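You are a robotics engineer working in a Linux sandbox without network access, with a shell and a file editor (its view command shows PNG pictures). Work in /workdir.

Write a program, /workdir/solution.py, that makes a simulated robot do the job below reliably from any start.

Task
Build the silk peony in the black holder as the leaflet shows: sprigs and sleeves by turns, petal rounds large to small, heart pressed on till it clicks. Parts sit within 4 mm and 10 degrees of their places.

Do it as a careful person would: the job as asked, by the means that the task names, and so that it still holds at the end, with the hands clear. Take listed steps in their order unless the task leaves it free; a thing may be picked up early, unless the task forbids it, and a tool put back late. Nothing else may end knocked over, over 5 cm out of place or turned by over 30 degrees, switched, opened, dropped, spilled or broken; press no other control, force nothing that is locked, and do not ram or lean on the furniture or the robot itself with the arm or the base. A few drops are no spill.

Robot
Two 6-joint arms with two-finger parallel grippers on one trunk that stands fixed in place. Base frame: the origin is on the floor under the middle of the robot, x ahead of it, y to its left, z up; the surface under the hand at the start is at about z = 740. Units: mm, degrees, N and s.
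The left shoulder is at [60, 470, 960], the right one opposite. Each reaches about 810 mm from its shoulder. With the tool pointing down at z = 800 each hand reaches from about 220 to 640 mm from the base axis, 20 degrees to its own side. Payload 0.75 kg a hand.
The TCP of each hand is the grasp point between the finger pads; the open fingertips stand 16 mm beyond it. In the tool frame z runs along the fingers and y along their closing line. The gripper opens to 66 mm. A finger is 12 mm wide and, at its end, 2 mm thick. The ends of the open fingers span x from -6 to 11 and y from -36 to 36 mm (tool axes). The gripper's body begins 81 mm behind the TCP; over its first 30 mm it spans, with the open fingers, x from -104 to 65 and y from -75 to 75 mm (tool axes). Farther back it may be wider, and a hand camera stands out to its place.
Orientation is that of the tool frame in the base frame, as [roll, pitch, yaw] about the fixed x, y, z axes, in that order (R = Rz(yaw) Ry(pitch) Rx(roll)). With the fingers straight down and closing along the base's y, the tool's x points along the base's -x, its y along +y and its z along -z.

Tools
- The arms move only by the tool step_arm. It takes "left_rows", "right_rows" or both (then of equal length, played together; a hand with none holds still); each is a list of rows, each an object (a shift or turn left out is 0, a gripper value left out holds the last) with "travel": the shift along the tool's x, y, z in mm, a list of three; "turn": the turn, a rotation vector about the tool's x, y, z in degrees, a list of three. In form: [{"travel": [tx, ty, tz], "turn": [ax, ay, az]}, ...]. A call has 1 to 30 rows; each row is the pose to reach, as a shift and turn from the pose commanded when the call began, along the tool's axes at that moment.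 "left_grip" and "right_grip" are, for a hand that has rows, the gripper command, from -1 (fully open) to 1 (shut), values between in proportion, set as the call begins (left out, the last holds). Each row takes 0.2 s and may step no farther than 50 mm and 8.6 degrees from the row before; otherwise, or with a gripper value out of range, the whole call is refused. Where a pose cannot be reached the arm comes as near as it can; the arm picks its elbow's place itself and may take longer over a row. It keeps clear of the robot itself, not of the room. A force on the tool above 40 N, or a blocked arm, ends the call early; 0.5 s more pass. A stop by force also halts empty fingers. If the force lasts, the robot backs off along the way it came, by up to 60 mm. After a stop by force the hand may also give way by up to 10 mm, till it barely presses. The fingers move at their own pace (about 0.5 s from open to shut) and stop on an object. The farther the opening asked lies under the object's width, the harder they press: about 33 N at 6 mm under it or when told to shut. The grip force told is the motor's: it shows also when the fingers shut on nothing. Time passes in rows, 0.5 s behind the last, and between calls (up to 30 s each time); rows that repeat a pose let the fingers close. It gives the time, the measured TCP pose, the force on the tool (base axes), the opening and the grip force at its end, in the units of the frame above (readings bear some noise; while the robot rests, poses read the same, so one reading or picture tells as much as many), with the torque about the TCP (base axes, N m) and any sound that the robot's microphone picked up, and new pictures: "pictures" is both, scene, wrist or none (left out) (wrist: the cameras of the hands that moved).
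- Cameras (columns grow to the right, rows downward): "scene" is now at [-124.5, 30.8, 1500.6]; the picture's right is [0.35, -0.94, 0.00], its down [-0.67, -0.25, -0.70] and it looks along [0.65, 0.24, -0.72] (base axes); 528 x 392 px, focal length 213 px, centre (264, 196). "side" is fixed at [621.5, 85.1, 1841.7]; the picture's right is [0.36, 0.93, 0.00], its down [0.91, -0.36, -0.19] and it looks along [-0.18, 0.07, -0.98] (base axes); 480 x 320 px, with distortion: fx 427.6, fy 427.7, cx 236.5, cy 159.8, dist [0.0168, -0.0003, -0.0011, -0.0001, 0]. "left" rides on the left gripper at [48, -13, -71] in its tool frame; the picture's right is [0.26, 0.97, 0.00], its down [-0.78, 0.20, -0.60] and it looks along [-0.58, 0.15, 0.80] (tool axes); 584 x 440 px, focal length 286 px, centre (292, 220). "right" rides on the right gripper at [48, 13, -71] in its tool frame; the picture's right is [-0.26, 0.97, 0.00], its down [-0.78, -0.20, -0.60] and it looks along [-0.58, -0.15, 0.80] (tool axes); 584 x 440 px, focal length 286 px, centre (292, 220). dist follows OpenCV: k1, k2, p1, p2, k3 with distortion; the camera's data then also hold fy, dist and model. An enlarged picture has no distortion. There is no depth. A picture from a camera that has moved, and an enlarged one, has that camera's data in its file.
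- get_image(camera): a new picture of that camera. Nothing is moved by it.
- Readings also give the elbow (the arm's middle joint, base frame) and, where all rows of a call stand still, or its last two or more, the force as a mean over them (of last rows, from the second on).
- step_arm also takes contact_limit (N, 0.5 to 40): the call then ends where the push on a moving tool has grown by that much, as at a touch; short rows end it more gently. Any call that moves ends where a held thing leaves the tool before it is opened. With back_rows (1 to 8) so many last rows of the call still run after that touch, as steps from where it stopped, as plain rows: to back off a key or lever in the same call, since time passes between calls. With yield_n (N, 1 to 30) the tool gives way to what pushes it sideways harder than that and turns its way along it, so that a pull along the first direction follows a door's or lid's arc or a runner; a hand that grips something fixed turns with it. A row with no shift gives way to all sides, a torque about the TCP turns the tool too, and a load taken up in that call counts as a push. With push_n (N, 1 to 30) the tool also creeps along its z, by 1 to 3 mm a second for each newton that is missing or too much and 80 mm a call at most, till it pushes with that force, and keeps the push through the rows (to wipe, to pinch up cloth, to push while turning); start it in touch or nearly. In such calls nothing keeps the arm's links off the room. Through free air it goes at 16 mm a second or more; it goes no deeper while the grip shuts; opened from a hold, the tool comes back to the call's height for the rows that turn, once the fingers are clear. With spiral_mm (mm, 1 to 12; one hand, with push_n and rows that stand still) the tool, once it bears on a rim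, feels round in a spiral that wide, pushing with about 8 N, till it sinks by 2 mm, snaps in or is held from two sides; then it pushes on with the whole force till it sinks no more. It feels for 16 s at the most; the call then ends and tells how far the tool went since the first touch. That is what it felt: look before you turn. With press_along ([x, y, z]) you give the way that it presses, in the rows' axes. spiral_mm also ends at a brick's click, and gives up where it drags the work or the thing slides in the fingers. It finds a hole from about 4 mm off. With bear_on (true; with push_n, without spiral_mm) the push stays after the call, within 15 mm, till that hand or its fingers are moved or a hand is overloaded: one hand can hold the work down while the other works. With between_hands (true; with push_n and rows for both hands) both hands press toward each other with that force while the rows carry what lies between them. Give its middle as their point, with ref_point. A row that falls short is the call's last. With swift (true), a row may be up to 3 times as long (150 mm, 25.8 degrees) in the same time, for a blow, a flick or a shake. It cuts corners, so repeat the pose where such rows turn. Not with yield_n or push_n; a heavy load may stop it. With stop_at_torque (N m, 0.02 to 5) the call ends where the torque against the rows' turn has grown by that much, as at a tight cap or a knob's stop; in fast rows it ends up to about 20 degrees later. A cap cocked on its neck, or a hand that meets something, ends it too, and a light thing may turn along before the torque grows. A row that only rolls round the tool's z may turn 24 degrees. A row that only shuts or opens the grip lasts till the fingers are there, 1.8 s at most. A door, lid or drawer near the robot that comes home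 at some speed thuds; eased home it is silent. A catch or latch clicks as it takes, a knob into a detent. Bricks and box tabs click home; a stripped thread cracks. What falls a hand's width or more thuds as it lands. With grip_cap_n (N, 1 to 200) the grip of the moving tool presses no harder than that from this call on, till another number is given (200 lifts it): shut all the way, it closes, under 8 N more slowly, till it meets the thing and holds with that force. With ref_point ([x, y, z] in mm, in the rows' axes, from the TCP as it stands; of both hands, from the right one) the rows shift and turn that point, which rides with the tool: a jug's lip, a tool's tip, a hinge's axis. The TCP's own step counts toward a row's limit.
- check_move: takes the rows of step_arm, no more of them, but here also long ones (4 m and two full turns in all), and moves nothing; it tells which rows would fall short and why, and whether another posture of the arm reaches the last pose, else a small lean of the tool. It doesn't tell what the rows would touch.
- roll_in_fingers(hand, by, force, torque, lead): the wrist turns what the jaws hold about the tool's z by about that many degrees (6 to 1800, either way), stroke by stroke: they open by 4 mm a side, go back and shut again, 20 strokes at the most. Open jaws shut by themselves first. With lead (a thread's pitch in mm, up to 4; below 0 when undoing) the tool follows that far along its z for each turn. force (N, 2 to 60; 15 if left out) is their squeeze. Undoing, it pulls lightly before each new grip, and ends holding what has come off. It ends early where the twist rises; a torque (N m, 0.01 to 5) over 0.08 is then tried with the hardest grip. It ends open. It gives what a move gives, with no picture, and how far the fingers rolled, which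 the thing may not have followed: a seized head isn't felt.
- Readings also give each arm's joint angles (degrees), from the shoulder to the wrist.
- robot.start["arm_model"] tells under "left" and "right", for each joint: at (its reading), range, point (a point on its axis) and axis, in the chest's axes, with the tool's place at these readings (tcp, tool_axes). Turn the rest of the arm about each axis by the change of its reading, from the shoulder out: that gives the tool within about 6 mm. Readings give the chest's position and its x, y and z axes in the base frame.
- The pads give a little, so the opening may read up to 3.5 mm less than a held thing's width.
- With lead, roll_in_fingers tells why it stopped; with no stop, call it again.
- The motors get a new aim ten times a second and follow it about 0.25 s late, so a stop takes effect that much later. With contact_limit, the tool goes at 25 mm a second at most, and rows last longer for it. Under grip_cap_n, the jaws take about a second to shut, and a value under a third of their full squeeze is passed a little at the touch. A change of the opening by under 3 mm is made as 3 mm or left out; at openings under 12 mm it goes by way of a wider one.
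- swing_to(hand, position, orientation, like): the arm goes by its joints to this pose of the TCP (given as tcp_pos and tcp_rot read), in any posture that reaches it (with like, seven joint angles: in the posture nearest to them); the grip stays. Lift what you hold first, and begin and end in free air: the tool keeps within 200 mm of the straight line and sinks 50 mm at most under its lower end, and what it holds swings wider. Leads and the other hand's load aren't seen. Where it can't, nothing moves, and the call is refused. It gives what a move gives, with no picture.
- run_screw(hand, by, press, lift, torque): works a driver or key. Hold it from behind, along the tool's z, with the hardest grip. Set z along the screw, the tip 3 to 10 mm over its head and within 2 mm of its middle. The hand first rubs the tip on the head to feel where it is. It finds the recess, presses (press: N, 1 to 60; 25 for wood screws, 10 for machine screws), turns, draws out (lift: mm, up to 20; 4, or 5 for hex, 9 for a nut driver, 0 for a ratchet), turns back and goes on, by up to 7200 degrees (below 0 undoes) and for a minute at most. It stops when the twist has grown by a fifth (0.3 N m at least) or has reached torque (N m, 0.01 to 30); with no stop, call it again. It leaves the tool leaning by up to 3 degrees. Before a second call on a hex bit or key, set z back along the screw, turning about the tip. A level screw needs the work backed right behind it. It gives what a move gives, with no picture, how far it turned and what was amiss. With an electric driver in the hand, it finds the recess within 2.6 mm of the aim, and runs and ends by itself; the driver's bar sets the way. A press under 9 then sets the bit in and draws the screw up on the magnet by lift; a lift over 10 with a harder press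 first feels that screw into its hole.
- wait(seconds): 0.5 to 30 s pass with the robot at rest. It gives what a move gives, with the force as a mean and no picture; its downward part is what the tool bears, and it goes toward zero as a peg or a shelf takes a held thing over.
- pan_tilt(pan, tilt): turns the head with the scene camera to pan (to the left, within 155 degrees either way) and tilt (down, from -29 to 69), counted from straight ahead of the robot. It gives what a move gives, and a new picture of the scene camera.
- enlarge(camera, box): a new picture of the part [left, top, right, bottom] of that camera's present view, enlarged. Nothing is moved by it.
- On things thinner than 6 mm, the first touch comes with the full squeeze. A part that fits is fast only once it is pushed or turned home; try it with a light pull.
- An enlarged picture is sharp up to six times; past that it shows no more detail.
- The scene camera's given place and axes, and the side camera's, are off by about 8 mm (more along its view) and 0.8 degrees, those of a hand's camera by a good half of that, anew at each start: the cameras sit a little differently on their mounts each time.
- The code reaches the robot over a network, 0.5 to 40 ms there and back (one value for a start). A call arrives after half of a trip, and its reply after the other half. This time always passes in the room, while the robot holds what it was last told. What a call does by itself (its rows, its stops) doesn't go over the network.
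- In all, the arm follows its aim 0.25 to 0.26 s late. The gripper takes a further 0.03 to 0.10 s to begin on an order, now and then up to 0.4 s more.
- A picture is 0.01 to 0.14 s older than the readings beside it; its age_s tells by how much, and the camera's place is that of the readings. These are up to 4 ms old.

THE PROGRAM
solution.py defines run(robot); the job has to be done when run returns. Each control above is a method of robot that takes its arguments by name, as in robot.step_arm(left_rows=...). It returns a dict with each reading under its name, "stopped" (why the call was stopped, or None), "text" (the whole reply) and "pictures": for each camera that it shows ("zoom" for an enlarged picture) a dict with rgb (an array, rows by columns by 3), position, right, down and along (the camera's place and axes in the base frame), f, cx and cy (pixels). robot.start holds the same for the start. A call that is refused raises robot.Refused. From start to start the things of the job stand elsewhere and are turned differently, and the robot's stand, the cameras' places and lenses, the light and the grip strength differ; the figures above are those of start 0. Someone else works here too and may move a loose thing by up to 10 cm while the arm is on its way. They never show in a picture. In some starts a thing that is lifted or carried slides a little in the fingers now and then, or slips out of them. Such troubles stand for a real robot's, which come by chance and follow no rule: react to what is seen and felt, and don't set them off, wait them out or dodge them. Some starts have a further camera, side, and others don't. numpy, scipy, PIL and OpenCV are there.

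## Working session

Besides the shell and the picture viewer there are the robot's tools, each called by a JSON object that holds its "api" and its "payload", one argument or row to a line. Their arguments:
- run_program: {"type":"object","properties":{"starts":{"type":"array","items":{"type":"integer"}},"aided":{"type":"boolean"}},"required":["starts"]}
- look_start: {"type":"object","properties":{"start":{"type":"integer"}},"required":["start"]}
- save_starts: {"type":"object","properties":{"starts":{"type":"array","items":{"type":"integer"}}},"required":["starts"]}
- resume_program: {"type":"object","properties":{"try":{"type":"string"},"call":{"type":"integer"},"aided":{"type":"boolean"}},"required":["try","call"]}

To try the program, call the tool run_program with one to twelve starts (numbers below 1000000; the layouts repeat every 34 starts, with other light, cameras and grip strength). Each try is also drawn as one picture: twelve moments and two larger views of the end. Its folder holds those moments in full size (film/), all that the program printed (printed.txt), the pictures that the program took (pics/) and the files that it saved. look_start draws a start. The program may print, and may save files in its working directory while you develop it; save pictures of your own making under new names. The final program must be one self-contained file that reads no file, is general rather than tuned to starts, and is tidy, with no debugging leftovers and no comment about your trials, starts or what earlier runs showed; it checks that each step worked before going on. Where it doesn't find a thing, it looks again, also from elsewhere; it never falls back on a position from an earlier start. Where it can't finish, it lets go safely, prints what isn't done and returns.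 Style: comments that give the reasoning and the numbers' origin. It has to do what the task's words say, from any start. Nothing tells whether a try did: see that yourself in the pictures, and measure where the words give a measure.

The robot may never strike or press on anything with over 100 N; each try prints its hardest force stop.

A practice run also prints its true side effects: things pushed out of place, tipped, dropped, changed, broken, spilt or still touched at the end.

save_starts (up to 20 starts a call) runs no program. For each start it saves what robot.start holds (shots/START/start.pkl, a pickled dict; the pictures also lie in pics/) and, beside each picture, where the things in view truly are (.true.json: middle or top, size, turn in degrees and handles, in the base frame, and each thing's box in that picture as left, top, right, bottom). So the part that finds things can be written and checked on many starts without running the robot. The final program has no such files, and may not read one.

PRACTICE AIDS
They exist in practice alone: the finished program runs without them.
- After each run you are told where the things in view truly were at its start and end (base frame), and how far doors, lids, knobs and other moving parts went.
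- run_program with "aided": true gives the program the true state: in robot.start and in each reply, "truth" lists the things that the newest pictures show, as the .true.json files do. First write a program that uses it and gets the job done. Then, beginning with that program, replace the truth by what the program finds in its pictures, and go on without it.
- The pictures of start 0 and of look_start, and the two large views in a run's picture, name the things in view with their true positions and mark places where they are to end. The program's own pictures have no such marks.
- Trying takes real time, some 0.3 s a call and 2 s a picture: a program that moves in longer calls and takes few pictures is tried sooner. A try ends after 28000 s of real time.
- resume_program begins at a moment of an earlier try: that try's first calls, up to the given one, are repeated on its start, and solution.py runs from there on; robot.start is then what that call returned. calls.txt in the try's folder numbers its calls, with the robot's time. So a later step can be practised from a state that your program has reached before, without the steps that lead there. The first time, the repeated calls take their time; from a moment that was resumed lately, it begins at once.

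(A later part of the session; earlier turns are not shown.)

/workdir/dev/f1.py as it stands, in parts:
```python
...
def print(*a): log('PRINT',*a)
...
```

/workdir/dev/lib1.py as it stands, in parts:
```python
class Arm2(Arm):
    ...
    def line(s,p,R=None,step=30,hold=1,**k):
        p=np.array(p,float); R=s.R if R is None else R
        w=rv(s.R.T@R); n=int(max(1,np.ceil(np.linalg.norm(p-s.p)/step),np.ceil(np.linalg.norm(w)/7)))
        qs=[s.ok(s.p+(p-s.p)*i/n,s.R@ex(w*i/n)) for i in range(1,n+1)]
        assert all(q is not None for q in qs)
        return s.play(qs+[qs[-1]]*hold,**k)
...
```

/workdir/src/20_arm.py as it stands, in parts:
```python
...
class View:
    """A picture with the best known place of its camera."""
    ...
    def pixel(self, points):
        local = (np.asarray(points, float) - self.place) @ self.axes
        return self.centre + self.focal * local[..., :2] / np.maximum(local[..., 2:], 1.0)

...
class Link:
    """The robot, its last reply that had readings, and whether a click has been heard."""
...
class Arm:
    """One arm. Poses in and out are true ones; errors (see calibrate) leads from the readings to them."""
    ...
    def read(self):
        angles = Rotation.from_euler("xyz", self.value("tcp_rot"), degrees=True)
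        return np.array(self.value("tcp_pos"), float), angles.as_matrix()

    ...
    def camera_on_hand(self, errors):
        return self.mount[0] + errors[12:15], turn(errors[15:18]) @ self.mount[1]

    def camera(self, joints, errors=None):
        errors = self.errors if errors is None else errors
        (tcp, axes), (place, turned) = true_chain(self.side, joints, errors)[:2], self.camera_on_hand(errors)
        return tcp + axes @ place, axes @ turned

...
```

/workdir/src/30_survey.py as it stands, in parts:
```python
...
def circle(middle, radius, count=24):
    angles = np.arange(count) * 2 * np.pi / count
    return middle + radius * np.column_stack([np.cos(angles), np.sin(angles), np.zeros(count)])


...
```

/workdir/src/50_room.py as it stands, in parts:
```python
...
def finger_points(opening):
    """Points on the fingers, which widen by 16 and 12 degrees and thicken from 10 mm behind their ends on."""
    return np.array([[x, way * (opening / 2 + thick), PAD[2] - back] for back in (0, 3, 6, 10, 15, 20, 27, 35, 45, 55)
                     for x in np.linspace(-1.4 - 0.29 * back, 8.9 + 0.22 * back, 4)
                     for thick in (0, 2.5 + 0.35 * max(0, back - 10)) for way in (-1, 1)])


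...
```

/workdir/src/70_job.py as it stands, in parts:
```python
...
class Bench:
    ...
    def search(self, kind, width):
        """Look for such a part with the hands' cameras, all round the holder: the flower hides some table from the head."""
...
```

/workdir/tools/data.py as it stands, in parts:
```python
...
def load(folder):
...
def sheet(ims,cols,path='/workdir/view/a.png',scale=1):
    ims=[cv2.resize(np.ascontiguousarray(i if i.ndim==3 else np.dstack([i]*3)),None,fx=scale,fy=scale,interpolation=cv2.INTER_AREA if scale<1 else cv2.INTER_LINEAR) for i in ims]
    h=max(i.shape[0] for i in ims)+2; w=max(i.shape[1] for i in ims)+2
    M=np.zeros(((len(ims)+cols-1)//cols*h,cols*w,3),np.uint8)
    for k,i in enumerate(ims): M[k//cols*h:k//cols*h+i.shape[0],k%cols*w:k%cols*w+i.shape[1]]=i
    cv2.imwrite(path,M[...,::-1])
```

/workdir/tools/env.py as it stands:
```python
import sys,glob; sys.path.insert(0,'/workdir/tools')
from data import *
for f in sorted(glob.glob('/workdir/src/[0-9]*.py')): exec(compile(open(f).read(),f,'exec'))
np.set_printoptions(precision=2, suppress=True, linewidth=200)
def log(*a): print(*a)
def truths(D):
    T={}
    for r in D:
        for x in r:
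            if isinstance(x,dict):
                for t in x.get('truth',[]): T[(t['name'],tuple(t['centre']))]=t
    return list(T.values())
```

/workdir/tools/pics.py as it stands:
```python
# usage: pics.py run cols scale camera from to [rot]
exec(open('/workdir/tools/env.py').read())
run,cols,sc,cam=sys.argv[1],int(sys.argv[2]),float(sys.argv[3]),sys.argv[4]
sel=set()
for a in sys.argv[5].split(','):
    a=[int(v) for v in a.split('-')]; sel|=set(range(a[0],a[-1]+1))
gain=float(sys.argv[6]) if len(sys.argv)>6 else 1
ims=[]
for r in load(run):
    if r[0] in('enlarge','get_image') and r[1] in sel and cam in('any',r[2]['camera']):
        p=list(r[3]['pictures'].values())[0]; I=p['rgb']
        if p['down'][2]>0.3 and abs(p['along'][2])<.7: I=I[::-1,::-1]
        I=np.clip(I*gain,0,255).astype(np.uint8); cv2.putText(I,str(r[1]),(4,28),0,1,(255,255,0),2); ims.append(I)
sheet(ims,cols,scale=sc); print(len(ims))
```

```bash
cd /workdir; for r in 100 77 96 89 90 70 68; do echo "=== $r"; grep -v -e search -e survey -e travel -e '^  *[-0-9]' runs/050_start$r/log.txt | grep -B4 -A1 -E "TROUBLE" | grep -v -e ' press ' | cut -c1-190; done | head -220
```

```text
=== 100
69 104s relocate 70 mm petal round right [594.48  -7.75 747.49] [361.    6.  747.5] 70.85506083102972
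74 131s inspect 70 mm petal round [593.84  -8.1  747.49] [-0.64 -0.35 -0.  ] 0.2615383293724431
84 140s down [-1.36 -0.75 -2.08] [ 1.61 -1.88  0.02] [4.  4.5 3.7 4.4 5.1 7.2 7.8 7.2 7.6 6.2]
85 142s gripped 70 mm petal round 0.0 40.85506083102972 37 [-0.63  0.   -0.78] [ 7.8  -0.   18.39]
85 142s TROUBLE the 70 mm petal round was not gripped
98 152s blocked 70 mm petal round
--
900 1300s enter [0.43 0.23 8.58] [14.0, -15.5, 3.2]
905 1305s led 44.0 [ 0.24 -0.07 41.16]
910 1318s confirm ('round', 84) 13.5
910 1318s relocate 70 mm petal round left [370.   -3.  747.5] [352.  204.  747.5] -41.75952230085841
915 1328s TROUBLE the 70 mm petal round is not where it was
920 1338s confirm ('round', 84) 13.0
933 1348s inspect 70 mm petal round [363.18 -12.34 747.53] [ 1.49 -0.35  0.03] 0.011333237816725702
943 1358s down [-0.87  1.83 -2.34] [-2.35 -1.12  0.05] [6.7 5.7 6.9 7.  7.8 7.9 6.  6.5 5.6 3.6]
944 1359s gripped 70 mm petal round 0.0 -42.956432846037885 37 [-0.63 -0.   -0.78] [ 8.37  0.   19.  ]
944 1359s TROUBLE the 70 mm petal round was not gripped
950 1368s confirm ('round', 84) 13.5
963 1378s inspect 70 mm petal round [348.68   3.39 747.18] [ 0.98 -0.62 -0.32] 0.06237838372325619
973 1387s down [-1.5   2.29 -1.08] [-0.98 -0.53  0.48] [5.8 6.2 6.5 6.9 8.2 5.8 7.  5.5 3.5 4.4]
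974 1388s gripped 70 mm petal round 0.0 -73.30961055298967 34 [-0.57  0.   -0.82] [ 9.64  0.   17.87]
974 1388s TROUBLE the 70 mm petal round was not gripped
980 1397s confirm ('round', 84) 13.0
993 1408s inspect 70 mm petal round [342.53  16.69 746.88] [ 0.83 -0.3  -0.62] 0.12632713822859173
1003 1417s down [-1.13  0.78 -1.19] [-1.23 -0.75  0.27] [5.5 6.  5.4 7.2 8.3 7.6 5.5 2.8 3.9 2.6]
1004 1418s gripped 70 mm petal round 0.0 -73.1245777680648 34 [-0.58  0.   -0.82] [ 7.85  0.   18.92]
1004 1418s TROUBLE the 70 mm petal round was not gripped
1010 1426s confirm ('round', 84) 13.5
1023 1437s inspect 70 mm petal round [335.28  32.94 747.41] [ 1.57 -0.05 -0.09] 0.14770711325770997
1030 1444s down [-1.43  4.01 -3.77] [-1.12 -0.71  0.32] [ 4.3  5.5  4.7  6.9  8.6  9.5 10.8]
1031 1445s gripped 70 mm petal round 0.0 -87.94074067018825 37 [-0.61  0.   -0.79] [11.42 -0.   16.67]
1031 1445s TROUBLE the 70 mm petal round was not gripped
1037 1454s confirm ('round', 84) 13.5
=== 77
329 406s enter [0.1  0.02 4.04] [-6.8, 2.3, 5.6]
331 408s led 24 [ 0.61 -0.25 22.91]
336 421s confirm ('stem', 0) 10.5
336 421s relocate sprig right [ 437.  -162.   748.5] [469.  -30.  748.5] 81.0
341 429s TROUBLE the sprig is not where it was
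346 437s confirm ('stem', 0) 10.5
--
470 599s enter [-2.   -0.39 -0.36] [1.7, -0.8, 6.7]
471 600s enter [-1.4  -0.26 -0.19] [5.0, -1.3, 7.9]
472 601s enter [-0.59 -0.14 -0.25] [8.6, -2.4, 10.3]
473 602s enter [-0.05 -0.01 -0.26] [9.0, -2.3, 11.4]
474 603s TROUBLE the sleeve did not go in
480 616s confirm ('sprig', 0) 18.0
--
886 1169s enter [-0.17  0.68  2.64] [13.8, -7.8, 4.6]
887 1170s enter [ 0.8  -0.16  6.92] [14.8, -8.8, 4.3]
895 1180s led 78.5 [-0.93  0.05 77.46]
900 1194s confirm ('calyx', 0) 19.0
900 1194s TROUBLE the 122 mm petal round cannot be reached
903 1196s confirm ('calyx', 0) 19.0
911 1196s TROUBLE the 122 mm petal round cannot be reached
914 1200s confirm ('calyx', 0) 19.0
922 1200s TROUBLE the 122 mm petal round cannot be reached
925 1205s confirm ('calyx', 0) 19.0
933 1205s TROUBLE the 122 mm petal round cannot be reached
936 1210s confirm ('calyx', 0) 19.0
944 1210s TROUBLE the 122 mm petal round cannot be reached
947 1215s confirm ('calyx', 0) 19.0
=== 96
74 122s inspect stem [359.18 252.71 758.24] [-0.35 -2.18  1.24] 0.39809769601746803
81 129s down [-0.25  0.02 -0.63] [-0.13  0.09 -0.01] [4.5 3.6 4.4 4.1 4.6 4.3 4.1]
82 130s gripped stem 9.6 -90.89806207714746 -30 [-0.87 -0.   -0.5 ] [49.42 -0.   34.14]
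87 138s watch [(15, 205), (80, 205)]
93 148s TROUBLE the underside of the stem is not in sight
109 168s watch [(10, 230), (90, 260)]
--
167 248s inspect sprig [442.56   4.3  748.23] [ 0.56 -1.7  -0.27] 0.11606851313841066
173 253s down [ 0.48 -0.57 -0.43] [ 0.12  0.1  -0.18] [4.1 4.7 4.2 4.7 4.2 4.3]
174 254s gripped sprig 13.1 243.0 37 [-0.6  0.  -0.8] [ 8.31 -0.   18.43]
179 263s watch [(10, 205), (90, 205)]
181 269s TROUBLE the right arm stopped short: stopped in row 1 (right hand): the force on the tool passed its limit at 40 N (the readings are from after the stop); the commanded pose is now 
186 279s confirm ('stem', 0) 11.0
198 288s watch [(10, 205), (90, 205)]
205 302s TROUBLE the underside of the sprig is not in sight
210 313s confirm ('stem', 0) 11.0
--
360 506s down [1.66 1.25 1.61] [ 0.85 -0.6   0.44] [3.6 3.2 4.  3.4 3.9 4.4 5.5]
368 521s inspect sprig [425.64  14.75 752.25] [ 1.64 -0.25  3.75] 0.15952401684998108
375 527s down [ 0.44 -0.05  0.25] [-0.16 -0.17  0.24] [3.  4.1 5.4 5.2 4.9 4.4 5.7]
376 528s gripped sprig 15.7 22.0 40 [-0.64 -0.   -0.76] [ 7.77 -0.   18.01]
376 528s TROUBLE the sprig was not gripped
381 536s confirm ('sleeve', 0) 12.0
--
672 926s enter [ 0.53 -0.72  2.54] [16.4, -10.9, 3.5]
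673 926s enter [ 1.15 -0.01  4.15] [13.4, -9.3, 2.7]
682 938s led 85 [ 0.23  0.31 84.89]
687 951s confirm ('sleeve', 0) 13.0
727 1040s TROUBLE the calyx is not in sight
730 1042s confirm ('sleeve', 0) 13.0
778 1133s TROUBLE the calyx is not in sight
781 1134s confirm ('sleeve', 0) 13.0
829 1226s TROUBLE the calyx is not in sight
832 1228s confirm ('sleeve', 0) 13.0
880 1320s TROUBLE the calyx is not in sight
883 1322s confirm ('sleeve', 0) 13.0
931 1412s TROUBLE the calyx is not in sight
934 1413s confirm ('sleeve', 0) 13.0
=== 89
142 210s relocate 70 mm petal round left [586.52  27.   747.5 ] [613.  240.  747.5] -25.07638701036064
147 220s inspect 70 mm petal round [588.2   27.54 747.24] [ 1.68  0.54 -0.26] 0.1528070875021633
157 229s down [-1.31  1.69 -0.63] [-0.49 -0.65  0.13] [3.8 3.3 4.6 4.6 5.3 5.4 4.7 3.9 3.3 4.9]
158 230s gripped 70 mm petal round 0.0 -40.07638701036064 34 [-0.57  0.   -0.82] [ 9.03  0.   17.62]
158 230s TROUBLE the 70 mm petal round was not gripped
171 240s blocked 70 mm petal round
--
599 862s down [ 0.54 -1.21  3.52] [-0.73 -0.33  0.3 ] [2.7 2.1 2.8 3.5 4.1 3.1 2. ]
600 863s gripped sleeve 9.9 -55.36708141759369 18 [-0.32 -0.   -0.95] [ 4.66  0.   22.58]
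605 870s watch [(15, 205), (95, 205)]
611 884s sight sleeve mouth [ 0.41 -0.97 -3.87] 4.83 end [-1.15 -0.76  0.94] 4.29
611 884s TROUBLE the two views of the sleeve disagree
616 894s confirm ('sprig', 0) 24.0
--
905 1290s down [-0.14  0.25  0.16] [ 0.34 -0.09  0.06] [2.8 4.  3.7 4.8 4.7 4.  3.3]
906 1291s gripped 84 mm petal round 12.4 -29.95769854897452 18 [-0.31 -0.   -0.95] [ 6.07  0.   18.61]
911 1298s watch [(15, 205), (95, 205)]
917 1312s sight 84 mm petal round mouth [ 0.65 -1.06 -4.53] 5.04 end [-0.14 -1.89  0.56] 4.73
917 1312s TROUBLE the two views of the 84 mm petal round disagree
922 1322s confirm ('round', 98) 13.0
--
1064 1521s inspect 42 mm petal round [482.23  55.47 747.46] [ 0.64 -0.51 -0.04] 0.17368634838982913
1070 1527s down [ 1.53 -1.5   1.3 ] [-0.41 -0.17  0.25] [2.9 3.3 2.9 3.7 3.6 4. ]
1071 1529s gripped 42 mm petal round 39.1 30.519133298125872 24 [-0.41 -0.   -0.91] [ 8.87 -0.   22.86]
1076 1538s watch [(20, 205), (100, 205)]
1082 1551s TROUBLE the underside of the 42 mm petal round is not in sight
1087 1561s confirm ('round', 56) 15.0
1096 1566s HEARD ['heard: thud, thud, thud, thud']
1097 1569s HEARD ['heard: thud']
1106 1588s TROUBLE the 42 mm petal round cannot be reached
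1109 1590s confirm ('round', 56) 14.5
1128 1615s TROUBLE the 42 mm petal round cannot be reached
1131 1617s confirm ('round', 56) 15.0
1150 1643s TROUBLE the 42 mm petal round cannot be reached
1153 1645s confirm ('round', 56) 14.5
1172 1672s TROUBLE the 42 mm petal round cannot be reached
1175 1674s confirm ('round', 56) 15.0
=== 90
541 784s down [-0.34  0.47 -0.73] [-0.08 -0.01 -0.11] [4.3 4.3 4.4 5.4 5.1 5.3]
542 785s gripped sleeve 9.8 32.54227466533578 18 [-0.31 -0.   -0.95] [ 8.94  0.   26.15]
551 796s down [-1.81 -0.38 -0.38] [ 0.07 -0.39  0.1 ] [3.7 3.6 3.8 3.9 4.2 3.6 3.8]
559 814s outline sleeve [433.33 -43.26 764.05] [-0.03  0.05  1.  ] 1.0385217658174613
559 814s TROUBLE the sleeve is not where it was
564 824s confirm ('sprig', 0) 24.0
577 836s outline sleeve [433.84 -43.49 763.64] [-0.04  0.06  1.  ] 0.7479583894787872
577 836s TROUBLE the sleeve is not where it was
583 847s confirm ('sprig', 0) 24.0
--
1088 1562s inspect stamen [320.12  86.78 745.88] [ 1.89  1.09 -1.12] 0.12230920722031974
1095 1569s down [-0.45 -0.49  0.02] [-0.03  0.13  0.41] [3.6 4.6 4.6 4.6 3.7 4.  4.5]
1096 1570s gripped stamen 21.1 -56.10107878288947 18 [-0.31 -0.   -0.95] [ 7.49  0.   24.88]
1101 1578s watch [(20, 230), (100, 260)]
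1107 1590s TROUBLE the underside of the stamen is not in sight
1112 1600s confirm ('round', 42) 16.0
--
1240 1738s eased [-0.73 -0.24  0.2 ] [-0.73 -0.24 -2.56] 0.019987546699875514
1241 1738s TROUBLE the heart did not click
1247 1749s confirm ('stamen', 0) 18.5
--
1333 1822s eased [-0.27  1.   -0.73] [-0.27  1.   -1.17] 0.019680105853051078
1334 1822s TROUBLE the heart did not click
1340 1833s confirm ('stamen', 0) 19.5
=== 70
513 728s outline heart [ 401.46 -159.64  751.04] [ 0.06 -0.03  1.  ] 0.33610340083083984
513 728s inspect heart [ 401.46 -159.64  751.04] [ 2.55 -5.33 -4.96] 0.33610340083083984
522 736s down [ 0.23 -1.56  3.91] [-0.37  0.08  0.07] [4.6 5.  4.3 5.2 4.1 5.  3.3 2.7 0.6]
523 737s gripped heart 0.0 -61.50403359014795 40 [-0.65 -0.   -0.76] [ 9.17 -0.   21.45]
523 737s TROUBLE the heart was not gripped
529 748s confirm ('sprig', 0) 20.0
--
1092 1521s led 16.115218605226172 [ 0.33 -1.09 16.5 ]
1097 1534s confirm ('round', 42) 15.5
1097 1534s relocate stamen right [ 679.79 -180.2   747.  ] [361.  -3. 747.] 55.059438467449525
1102 1544s outline stamen [ 685.57 -182.9   753.17] [-0.83  0.56  0.03] 0.7494102459624584
1102 1544s TROUBLE the stamen is not where it was
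1107 1552s confirm ('round', 42) 15.5
=== 68
103 163s down [-0.51  0.44 -0.8 ] [0.18 0.27 0.08] [4.5 4.4 4.8 5.  4.8 4.9]
104 164s gripped stem 9.7 -84.22576952308457 -30 [-0.86 -0.   -0.5 ] [48.96 -0.   35.46]
109 174s watch [(20, 205), (90, 205)]
115 183s sight stem mouth [0.13 1.12 3.91] 3.92 end [0.27 1.31 2.94] 0.02
115 183s TROUBLE the two views of the stem disagree
131 204s watch [(15, 230), (95, 230)]
--
590 834s enter [-2.1   1.76 -0.62] [9.3, -7.6, 11.1]
591 835s enter [ 0.14 -0.04 -0.41] [9.5, -6.5, 12.2]
592 836s enter [-0.06  0.02 -0.43] [9.4, -6.1, 13.8]
593 836s enter [-0.76  0.46 -0.45] [9.2, -6.6, 14.6]
594 838s TROUBLE the sleeve did not go in
599 849s confirm ('sprig', 0) 19.0
--
697 966s enter [-2.24  1.73 -0.57] [8.4, -5.7, 8.3]
698 966s enter [-0.66  0.52 -0.63] [10.1, -5.8, 11.2]
699 967s enter [-0.04  0.16 -0.7 ] [9.9, -6.9, 11.5]
700 968s enter [ 0.27 -0.18 -0.68] [9.0, -6.3, 13.3]
701 969s TROUBLE the calyx did not go in
706 980s confirm ('sleeve', 0) 19.0
--
977 1332s relocate 70 mm petal round right [564.55  25.99 747.5 ] [361.  -30.  747.5] 74.50967278669538
982 1341s inspect 70 mm petal round [565.43  25.87 747.84] [ 0.88 -0.12  0.34] 0.005281092123823849
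992 1351s down [-1.42 -0.42 -3.39] [ 2.45 -2.26 -0.16] [3.9 5.  5.2 5.  5.9 7.5 4.9 7.6 7.4 7.5]
993 1352s gripped 70 mm petal round 0.0 44.50967278669538 40 [-0.68 -0.   -0.73] [ 8.31  0.   18.54]
993 1352s TROUBLE the 70 mm petal round was not gripped
999 1362s confirm ('round', 84) 12.5
```

```bash
cd /workdir; python3 tools/pics.py 050_start89 4 0.6 right 606-611,912-917,1077-1082 1.3; cp view/a.png view/b.png; python3 tools/pics.py 050_start96 4 0.6 right 88-93,110-116,180-205 1.3
```

```text
6
6
```

View /workdir/view/b.png

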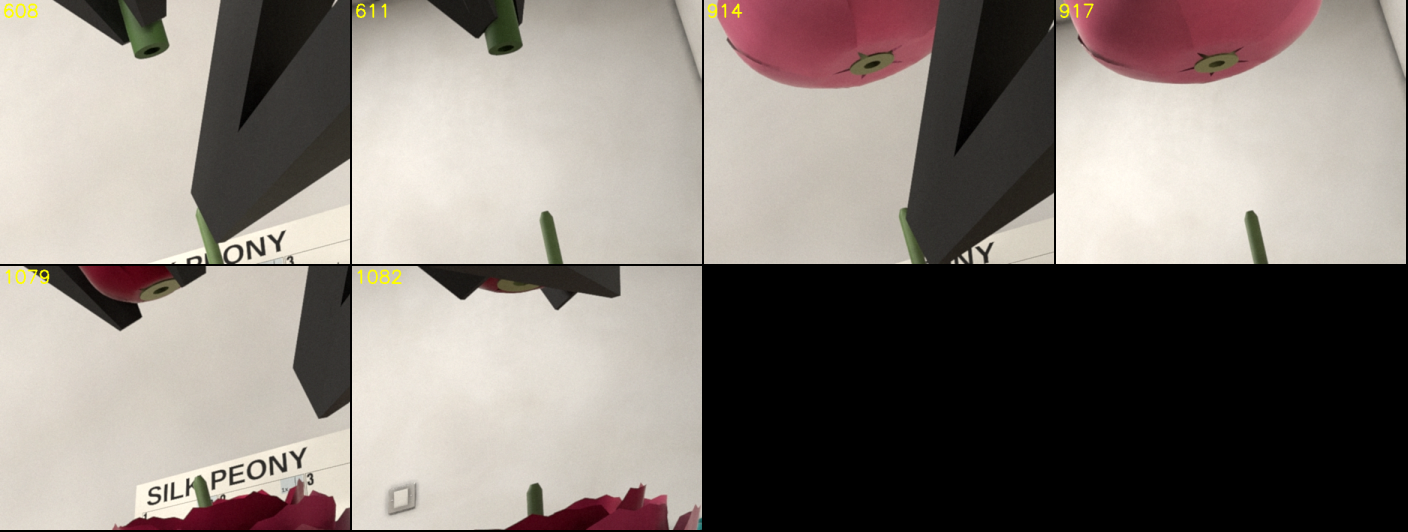

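View /workdir/view/a.png

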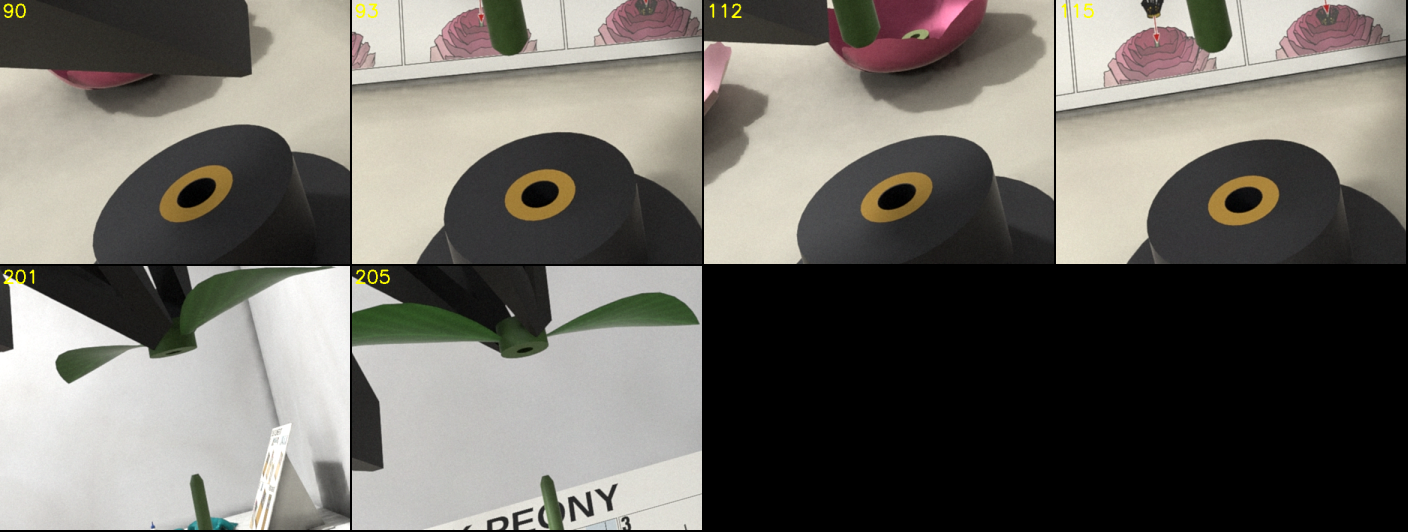

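```bash
cd /workdir; cat tools/data.py; cat tools/replay.py | head -60; cat tools/resume.py
```

```text
import pickle, cv2, numpy as np
def load(folder):
    out=[]
    with open(f'/workdir/runs/{folder}/data.pkl','rb') as f:
        while True:
            try: rec=pickle.load(f)
            except EOFError: break
            for r in rec:
                if isinstance(r,dict) and 'pictures' in r:
                    for v in r['pictures'].values(): v['rgb']=cv2.imdecode(np.frombuffer(v['rgb'],np.uint8),1)
            out.append(rec)
    return out
def sheet(ims,cols,path='/workdir/view/a.png',scale=1):
    ims=[cv2.resize(np.ascontiguousarray(i if i.ndim==3 else np.dstack([i]*3)),None,fx=scale,fy=scale,interpolation=cv2.INTER_AREA if scale<1 else cv2.INTER_LINEAR) for i in ims]
    h=max(i.shape[0] for i in ims)+2; w=max(i.shape[1] for i in ims)+2
    M=np.zeros(((len(ims)+cols-1)//cols*h,cols*w,3),np.uint8)
    for k,i in enumerate(ims): M[k//cols*h:k//cols*h+i.shape[0],k%cols*w:k%cols*w+i.shape[1]]=i
    cv2.imwrite(path,M[...,::-1])
# exec this after setting RUN and MAIN (dev file); gives B, D and ERR
exec(open('/workdir/tools/env.py').read())
import traceback
class End(BaseException): pass
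class Replay:
    Refused=RuntimeError
    def __init__(s,D,stop): s.start=D[0][1]; s.D=[r for r in D[1:] if len(r)==4 and isinstance(r[3],dict) and 'pictures' in r[3]]; s.i=0; s.stop=stop
    def __getattr__(s,name):
        def call(**k):
            if s.i>=min(len(s.D),s.stop): raise End('end')
            r=s.D[s.i]
            if r[0]!=name: raise End(f'diverged at {r[1]}: {name} for {r[0]}')
            s.i+=1; return dict(r[3],text=r[3].get('text',''))
        return call
def dump(*a): pass
QUIET=[True]
def log(*a):
    if not QUIET[0]: print(*a)
_init=Bench.__init__
def init(self,robot): _init(self,robot); globals()['B']=self
Bench.__init__=init
def replay(run,main,stop=10**9):
    QUIET[0]=True; D=load(run); globals()['D']=D
    try: main(Replay(D,stop))
    except (End,Trouble) as e: print('replay ended:',e); globals()['ERR']=e
    QUIET[0]=False
# resume.py RUN DONE: writes dev/r.py, which takes up that run after DONE steps; prints the call
exec(open('/workdir/tools/env.py').read())
import base64,pickle,re,zlib
run,done=sys.argv[1],int(sys.argv[2]); D=load(run); L=open(f'/workdir/runs/{run}/log.txt').read()
S=[r for r in D if r[0]=='state']
if S: st=S[0][1]
else:
    m=re.search(r'calibrated \S+ \[.*?\] \[(.*?)\]',L,re.S); vals=np.array(m[1].split(),float)
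    st=dict(errors=vals[:36].reshape(2,18),white={r[2]:r[5] for r in D if r[0]=='view'},start=D[0][1])
P=[r for r in D if r[0]=='portrait']
if done: 
    p=[r for r in P if abs(r[6]-SEATS[done-1])<.1][0]; call=p[1]
else: p=P[0]; call=int(re.search(r'(\d+) \d+s calibrated',L)[1])
start={k:v for k,v in st['start'].items() if k!='truth'}; start['pictures']={k:dict(v,rgb=np.zeros_like(v['rgb'])) for k,v in start['pictures'].items()}
st=dict(st,start=start,scene=p[2],swhite=p[3],tip=p[4],ring=p[5],done=done)
open('/workdir/dev/r.py','w').write('import base64,zlib\nST=pickle.loads(zlib.decompress(base64.b64decode(%r)))\n'%base64.b64encode(zlib.compress(pickle.dumps(st)))+'''
def resumed(robot):
    robot.start=ST['start']; dump('state',ST)
    B=Florist(robot); B.link.move('wait',seconds=0.5)
    B.scene,B.white,B.tip,B.ring,B.done=ST['scene'],ST['swhite'],ST['tip'],ST['ring'],ST['done']
    for arm,e in zip(B.arms,ST['errors']): arm.errors=e; arm.white=ST['white'][arm.side]; arm.settle()
    B.survey(B.scene_views())
    return B
''')
print(run,'call',call)
```

```bash
cd /workdir; cat > tools/twatch.py <<'E'
exec(open('/workdir/tools/env.py').read())
import re
ims=[]
for run in sys.argv[1:]:
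    D=load(run); L=open(f'runs/{run}/log.txt').read()
    vals=np.array(re.search(r'calibrated \S+ \[.*?\] \[(.*?)\]',L,re.S)[1].split(),float)
    class R: start=D[0][1]
    link=Link(R); arm=Arm(link,'right'); arm.errors=vals[18:36]
    plan={int(m[1]):np.array(m[2].split(),float) for m in re.finditer(r'^(\d+) \d+s travel right \[(.*?)\]',L,re.M)}
    pic=[r for r in D if r[0]=='get_image' and r[2]['camera']=='right'][3][3]['pictures']['right']; I=pic['rgb'].copy()
    hand=View(pic,*arm.camera_on_hand(arm.errors)); f=finger_points(66)
    for way in(-1,1): cv2.polylines(I,[cv2.convexHull(hand.pixel(f[way*f[:,1]>0]).astype(np.int32))],True,(255,0,0))
    E=[]
    for i,r in enumerate(D):
        if r[0]=='foot':
            v=D[i-1]; n=v[1]; p=plan[max(k for k in plan if k<n)]
            a=View(pic,v[3],v[4]); b=View(pic,*arm.camera(p))
            for q in (r[1],r[2]):
                cv2.line(I,tuple(a.pixel(q).astype(int).tolist()),tuple(b.pixel(q).astype(int).tolist()),(0,255,255)); cv2.circle(I,tuple(a.pixel(q).astype(int).tolist()),2,(0,0,255))
            E.append(np.r_[a.pixel(r[2])-b.pixel(r[2]),a.place-b.place])
    E=np.array(E); print(run,E.mean(0),E.std(0),abs(E).max(0)); ims.append(I)
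sheet(ims,2)
E
python3 tools/twatch.py 050_start89 050_start96 050_start90 050_start68
```

```text
050_start89 [ 1.34  9.1   0.42  0.78 -5.78] [2.14 5.77 0.48 0.7  4.03] [ 6.16 21.41  1.33  2.55 21.1 ]
050_start96 [ 0.09 -1.07  0.38  0.39 -0.37] [ 4.65 21.82  0.73  0.95 12.17] [10.99 54.3   1.37  2.79 28.86]
050_start90 [-0.58  3.7   0.23  1.27 -2.21] [2.46 6.75 0.9  0.93 4.27] [ 6.45 31.5   2.27  3.57 20.42]
050_start68 [ 0.27  7.32 -0.76  0.53 -3.77] [1.96 4.63 1.02 0.81 2.63] [ 4.92 17.75  3.78  2.59  9.24]
```

View /workdir/view/a.png

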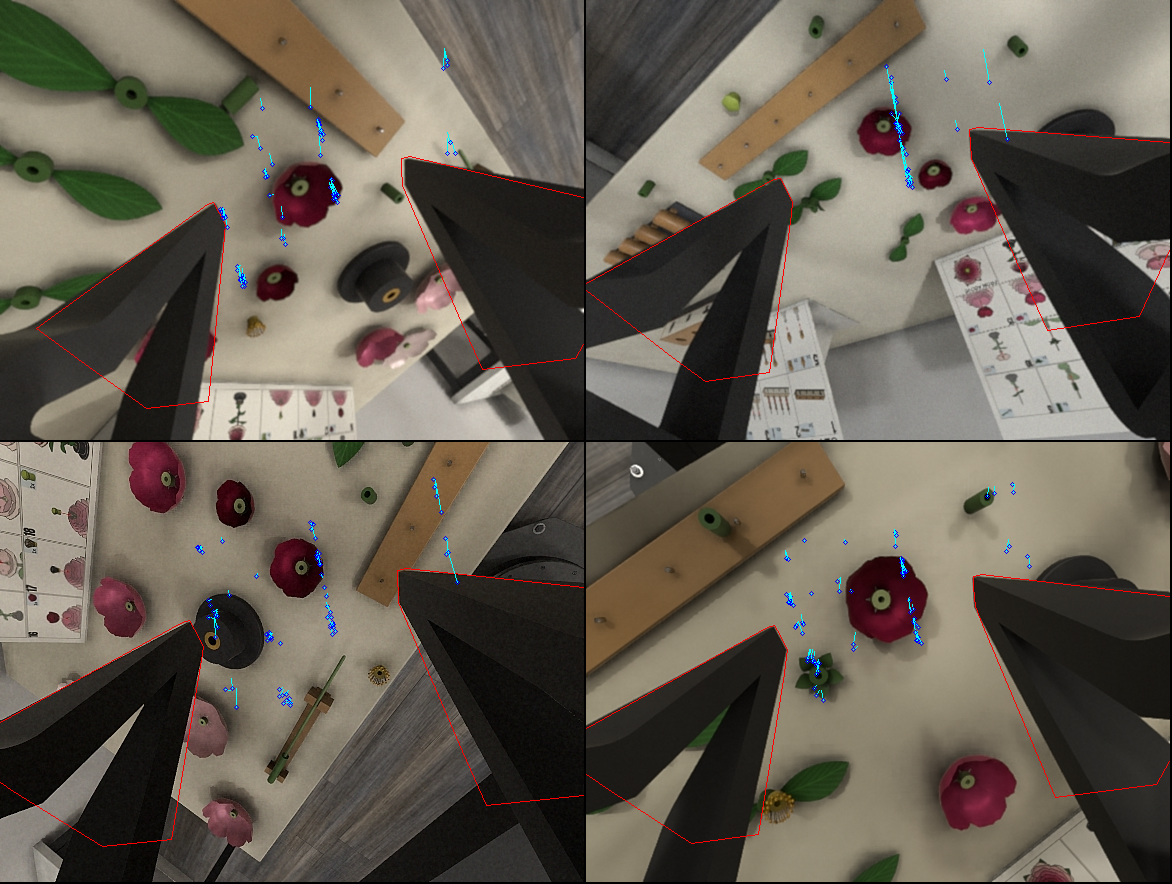

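```bash
cd /workdir; cat tools/steps.py; python3 tools/steps.py 050_start96 right 179 186;  python3 tools/steps.py 050_start96 right 198 206; grep -E "^(179|180|198|199|20[0-3]) .*travel" runs/050_start96/log.txt
```

```text
exec(open('/workdir/tools/env.py').read())
run,side,a,b=sys.argv[1],sys.argv[2],int(sys.argv[3]),int(sys.argv[4])
last=None
for r in load(run):
    if r[0]=='step_arm' and a-1<=r[1]<=b:
        R=r[3]; p=np.array(R[side+'_tcp_pos']); ax=Rotation.from_euler('xyz',R[side+'_tcp_rot'],degrees=True).as_matrix(); q=inverse(side,p,ax); pad=p+ax@PAD
        if last is not None: print(r[1],'pad',pad,'d',pad-last[0],'dq',q-last[1],'F',np.array(R[side+'_wrist_force']),'w',R[side+'_gripper_width'],R['stopped'] or '')
        else: print('q',q)
        last=pad,q
q [-14.06 -28.8  114.65   4.1   83.56  -1.9 ]
179 pad [ 299.44 -514.34 1061.71] d [-0.1  0.   0. ] dq [-0.01 -0.02  0.01  0.    0.01 -0.01] F [ 4.4 -0.8  2.4] w 65.9 
180 pad [ 613.66  -20.82 1001.03] d [314.22 493.52 -60.68] dq [ 37.49  94.16 -91.84  74.64 -17.79 -78.27] F [-28.1 -12.6   5.2] w 65.9 
181 pad [ 613.73  -19.59 1034.21] d [ 0.07  1.22 33.18] dq [ 0.08 -0.56 -3.61  0.54 -0.18  0.23] F [ 0.2 -0.4  1.5] w 65.9 stopped in row 1 (right hand): the force on the tool passed its limit at 40 N (the readings are from after the stop); the commanded pose is now the measured one
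184 pad [ 613.07  -20.13 1040.91] d [-0.66 -0.54  6.7 ] dq [ 0.01 -0.24 -1.1  -1.05  0.21  1.42] F [-4.2 -1.9  6. ] w 65.9 
185 pad [ 303.8  -512.98 1060.01] d [-309.27 -492.85   19.1 ] dq [-36.95 -92.82  96.53 -74.23  16.94  76.62] F [ 9.1 -0.8  5.3] w 65.9 
q [-13.59 -28.4  114.91   4.01  82.91  -1.97]
198 pad [ 302.02 -513.27 1058.91] d [0. 0. 0.] dq [0. 0. 0. 0. 0. 0.] F [ 5.5 -0.9  0.9] w 65.9 
199 pad [615.47 -21.85 988.07] d [313.45 491.42 -70.84] dq [ 36.9   94.31 -90.92  75.2  -17.47 -79.52] F [-21.2  -9.    1.5] w 65.9 
200 pad [ 613.47  -19.41 1032.47] d [-2.    2.44 44.41] dq [ 0.23 -1.17 -4.45  0.04  0.16  2.12] F [-32.9 -14.2   7.8] w 65.9 
202 pad [495.42  57.82 942.34] d [-118.05   77.23  -90.14] dq [  41.17  -16.05   41.92 -162.68  -13.42  183.49] F [ 9.1 21.  -3.7] w 65.9 
203 pad [493.17  60.43 944.86] d [-2.25  2.61  2.52] dq [ 0.29 -0.09  0.02 -0.61  0.02  0.36] F [ 7.5 15.6 -5.4] w 65.9 
204 pad [492.61  60.65 978.34] d [-0.56  0.21 33.49] dq [ 0.   -3.05  0.25 -0.02 -0.25  0.09] F [ 3.5  9.3 -5. ] w 65.9 
179 263s travel right [ 23.55  66.01  22.01  79.53  65.47 -80.86] 1
198 288s travel right [ 23.55  66.01  22.01  79.53  65.47 -80.86] 1
201 293s travel right [ 65.14  45.48  61.64 -84.33  52.13 104.71] 4
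```

```bash
cd /workdir; for r in 90 70 68; do echo == $r; awk '/gripped heart/{f=1} f' runs/050_start$r/log.txt | tac | awk '1;/confirm \(.stamen/{c++; if(c>='$([ $r = 90 ] && echo 3 || echo 1)') exit}' | tac | grep -v -e travel -e survey | awk '!/ press /||(++k%3==0)' | cut -c1-170; done
```

```text
== 90
1169 1670s gripped heart 14.7 -68.44463289466235 37 [-0.61 -0.   -0.79] [10.28  0.   21.05]
1174 1678s watch [(20, 230), (100, 260)]
1180 1691s sight heart mouth [-0.08 -0.22 -0.06] 0.61 end [ 3.32 -1.3  -0.78] 0.19
1193 1704s above 7 [ 0.3  -0.26  1.23]
1194 1704s enter [-0.33  0.07  2.32] [-3.9, 1.4, 2.3]
1195 1705s enter [-1.2   0.75  2.17] [0.8, -2.4, 5.0]
1196 1706s enter [-0.26 -0.29  6.7 ] [2.7, -1.0, 6.2]
1196 1706s led 2.564653441912311 [-0.26 -0.29  6.7 ]
1199 1708s press [-1.1   0.54  7.42] [9.0, -6.1, 11.7] -3
1202 1710s press [-0.93  0.26  7.89] [9.4, -5.0, 15.4] -10
1205 1713s press [0.42 0.51 7.95] [8.5, -4.8, 18.9] -17
1208 1715s press [-1.09  0.45  8.54] [7.0, -6.5, 20.9] -24
1211 1717s press [-0.49  0.44  8.65] [9.4, -6.9, 26.9] -31
1214 1720s press [-0.45  0.37  8.78] [9.9, -7.9, 31.6] -38
1240 1738s eased [-0.73 -0.24  0.2 ] [-0.73 -0.24 -2.56] 0.019987546699875514
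1241 1738s TROUBLE the heart did not click
1247 1749s confirm ('stamen', 0) 18.5
1259 1758s watch [(20, 230), (100, 260)]
1265 1771s sight heart mouth [1.   0.15 0.82] 0.84 end [ 3.61 -0.93  0.08] 0.19
1285 1787s above 13 [ 0.41 -0.04  0.31]
1286 1788s enter [ 0.6  -0.64  2.11] [4.2, -2.3, 3.7]
1287 1789s enter [ 0.05 -0.19  1.88] [1.9, -2.3, 5.4]
1288 1790s enter [-0.53  0.29  2.44] [-0.4, -1.4, 4.4]
1289 1790s enter [ 0.1  -0.13  5.35] [1.2, -1.4, 4.7]
1289 1790s led 2.564653441912311 [ 0.1  -0.13  5.35]
1290 1791s press [ 0.04 -0.28  6.43] [1.3, -0.6, 5.2] 2
1293 1793s press [-2.04  1.41  7.56] [7.5, -5.6, 12.2] -4
1296 1796s press [-0.32 -0.07  7.72] [8.2, -5.5, 15.6] -11
1299 1798s press [-0.62  0.23  7.8 ] [6.5, -4.6, 18.8] -18
1302 1800s press [-0.77  0.48  8.04] [7.4, -4.7, 22.1] -26
1305 1802s press [-0.42  1.32  8.78] [7.5, -7.5, 26.6] -32
1308 1805s press [-0.29  0.24  9.01] [7.6, -7.2, 31.1] -39
1333 1822s eased [-0.27  1.   -0.73] [-0.27  1.   -1.17] 0.019680105853051078
1334 1822s TROUBLE the heart did not click
1340 1833s confirm ('stamen', 0) 19.5
1356 1848s down [-1.29 -0.21 -0.45] [-0.33 -0.19 -0.34] [4.8 5.3 5.6 6.2 5.7 4.6 5.7]
1363 1856s outline heart [421.84  48.93 752.56] [ 0.04 -0.01  1.  ] 0.15733045005126559
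1363 1856s inspect heart [421.84  48.93 752.56] [ 6.84 -2.07 -3.44] 0.15733045005126559
1369 1863s down [ 0.17 -0.21  0.07] [-0.01  0.18  0.2 ] [4.5 5.2 4.  5.8 5.7 5.2]
1370 1864s gripped heart 14.6 -19.726882213618538 34 [-0.56 -0.   -0.83] [11.89  0.   24.43]
1375 1871s watch [(20, 230), (90, 230)]
1381 1882s sight heart mouth [-0.48 -1.43 -0.24] 0.57 end [ 2.17  0.05 -0.34] 0.16
1388 1890s above 1 [-0.09 -0.11 -1.32]
1389 1891s enter [ 0.54 -0.64  1.4 ] [1.8, -3.0, 5.6]
1390 1892s enter [ 0.08 -0.38  1.67] [0.6, -2.5, 4.6]
1391 1893s enter [-0.25 -0.04  3.66] [1.4, -1.0, 4.6]
1392 1893s enter [-0.96  0.47  5.95] [1.1, -0.8, 5.5]
1392 1893s led 6.141589934566994 [-0.96  0.47  5.95]
1393 1894s press [-2.22  1.12  6.99] [7.9, -5.8, 10.4] 0
1396 1896s HEARD ['heard: snap']
1396 1896s press [-0.04 -0.09  8.07] [9.6, -7.4, 14.9] -6
1404 1901s eased [0.65 0.41 1.32] [ 0.65  0.41 -0.93] 0.016586239103362432
1409 1912s confirm ('heart', 0) 19.0
1409 1912s PRINT The peony is built, and its heart has clicked home.
== 70
1185 1650s confirm ('stamen', 0) 18.0
1191 1662s outline heart [ 351.07 -184.31  755.61] [-0.03  0.05  1.  ] 0.606813041005553
1191 1662s inspect heart [ 351.07 -184.31  755.61] [-0.04  1.87 -0.39] 0.606813041005553
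1199 1669s down [-1.46  0.79 -0.44] [-0.66 -0.07  0.12] [5.7 5.6 4.5 4.9 4.5 5.1 2.9 2. ]
1200 1670s gripped heart 14.4 -66.07609785916534 43 [-0.69  0.   -0.72] [15.12 -0.   22.54]
1205 1677s watch [(30, 205), (100, 205)]
1211 1688s sight heart mouth [ 0.68 -1.34  0.95] 0.71 end [ 1.77 -2.54  0.87] 0.1
1222 1699s above 5 [-0.18 -0.29 -1.95]
1223 1700s enter [ 0.01 -0.23 -0.07] [1.9, -1.9, 5.7]
1224 1701s enter [-0.21 -0.28  1.82] [2.7, -1.6, 6.1]
1225 1701s enter [-0.18 -0.14  4.62] [3.1, -2.4, 5.2]
1225 1701s led 7.116618977774488 [-0.18 -0.14  4.62]
1228 1704s press [-1.65  1.35  6.85] [11.6, -9.8, 12.7] -1
1231 1706s press [ 0.25 -0.19  7.03] [8.1, -6.9, 14.2] -8
1234 1708s press [-0.45  0.58  7.09] [9.6, -8.7, 17.0] -15
1237 1710s press [0.05 0.89 7.23] [8.0, -8.0, 19.8] -23
1238 1711s HEARD ['heard: snap']
1253 1720s eased [-0.01  0.09  1.31] [-0.01  0.09 -1.07] 0.02866204856787047
1258 1731s confirm ('heart', 0) 19.0
1258 1731s PRINT The peony is built, and its heart has clicked home.
== 68
1232 1667s confirm ('stamen', 0) 18.5
1232 1667s relocate heart right [ 440.79 -228.06  756.  ] [361.  -3. 756.] 62.43015073266014
1237 1676s outline heart [ 440.56 -227.83  755.47] [-0.07 -0.01  1.  ] 0.20023539542699753
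1237 1676s inspect heart [ 440.56 -227.83  755.47] [-0.23  0.23 -0.53] 0.20023539542699753
1246 1684s down [-1.03 -0.66  0.41] [ 0.33 -0.48 -0.43] [2.8 4.2 3.9 3.8 4.8 4.1 4.2 4.5 3.6]
1247 1685s gripped heart 14.6 32.43015073266014 18 [-0.32 -0.   -0.95] [ 8.21  0.   24.76]
1257 1697s down [-0.87 -0.33 -0.38] [-0.15 -0.15  0.23] [3.2 3.3 3.5 3.7 4.1 4.4 3.3 4.5]
1265 1714s outline heart [362.35  -0.45 756.22] [-0.03  0.04  1.  ] 0.19010206419630493
1265 1714s inspect heart [362.35  -0.45 756.22] [1.35 2.55 0.22] 0.19010206419630493
1272 1721s down [0.49 0.49 0.77] [ 0.08  0.33 -0.22] [3.  3.9 2.1 4.2 3.5 3.8 4.3]
1273 1722s gripped heart 14.6 -57.52880770915151 18 [-0.31 -0.   -0.95] [ 8.19  0.   24.51]
1278 1730s watch [(25, 230), (90, 230)]
1284 1740s sight heart mouth [ 0.01 -0.68  1.11] 0.15 end [ 1.28 -1.42  0.43] 0.02
1295 1750s above 5 [ 0.24  0.23 -1.28]
1296 1751s enter [-0.37  0.55 -1.49] [7.0, -5.3, 4.0]
1297 1752s enter [0.25 0.04 1.51] [9.4, -6.6, 4.4]
1298 1753s enter [ 1.   -0.49  5.52] [9.2, -7.3, 3.1]
1298 1753s led 4.1434861971339245 [ 1.   -0.49  5.52]
1301 1755s press [-1.27  0.68  7.2 ] [10.5, -8.0, 8.5] 11
1304 1757s press [ 0.12 -0.1   7.41] [9.0, -7.1, 11.9] 4
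1307 1760s press [-1.37  0.19  7.51] [7.8, -6.1, 14.3] -3
1310 1762s HEARD ['heard: snap']
1310 1762s press [0.19 0.68 8.51] [7.6, -5.6, 18.5] -10
1319 1767s eased [-0.41 -0.09  1.2 ] [-0.41 -0.09 -1.47] 0.03353829389788293
1324 1778s confirm ('heart', 0) 20.0
1324 1778s PRINT The peony is built, and its heart has clicked home.
```

```bash
cd /workdir; python3 tools/pics.py 050_start90 4 0.6 any 1155-1169,1175-1180,1215-1216,1240-1241,1360-1364,1376-1381,1397,1404 1.3; cp view/a.png view/b.png; python3 tools/pics.py 050_start70 4 0.6 any 509-513,1098-1102,1186-1191 1.3;
```

```text
12
6
```

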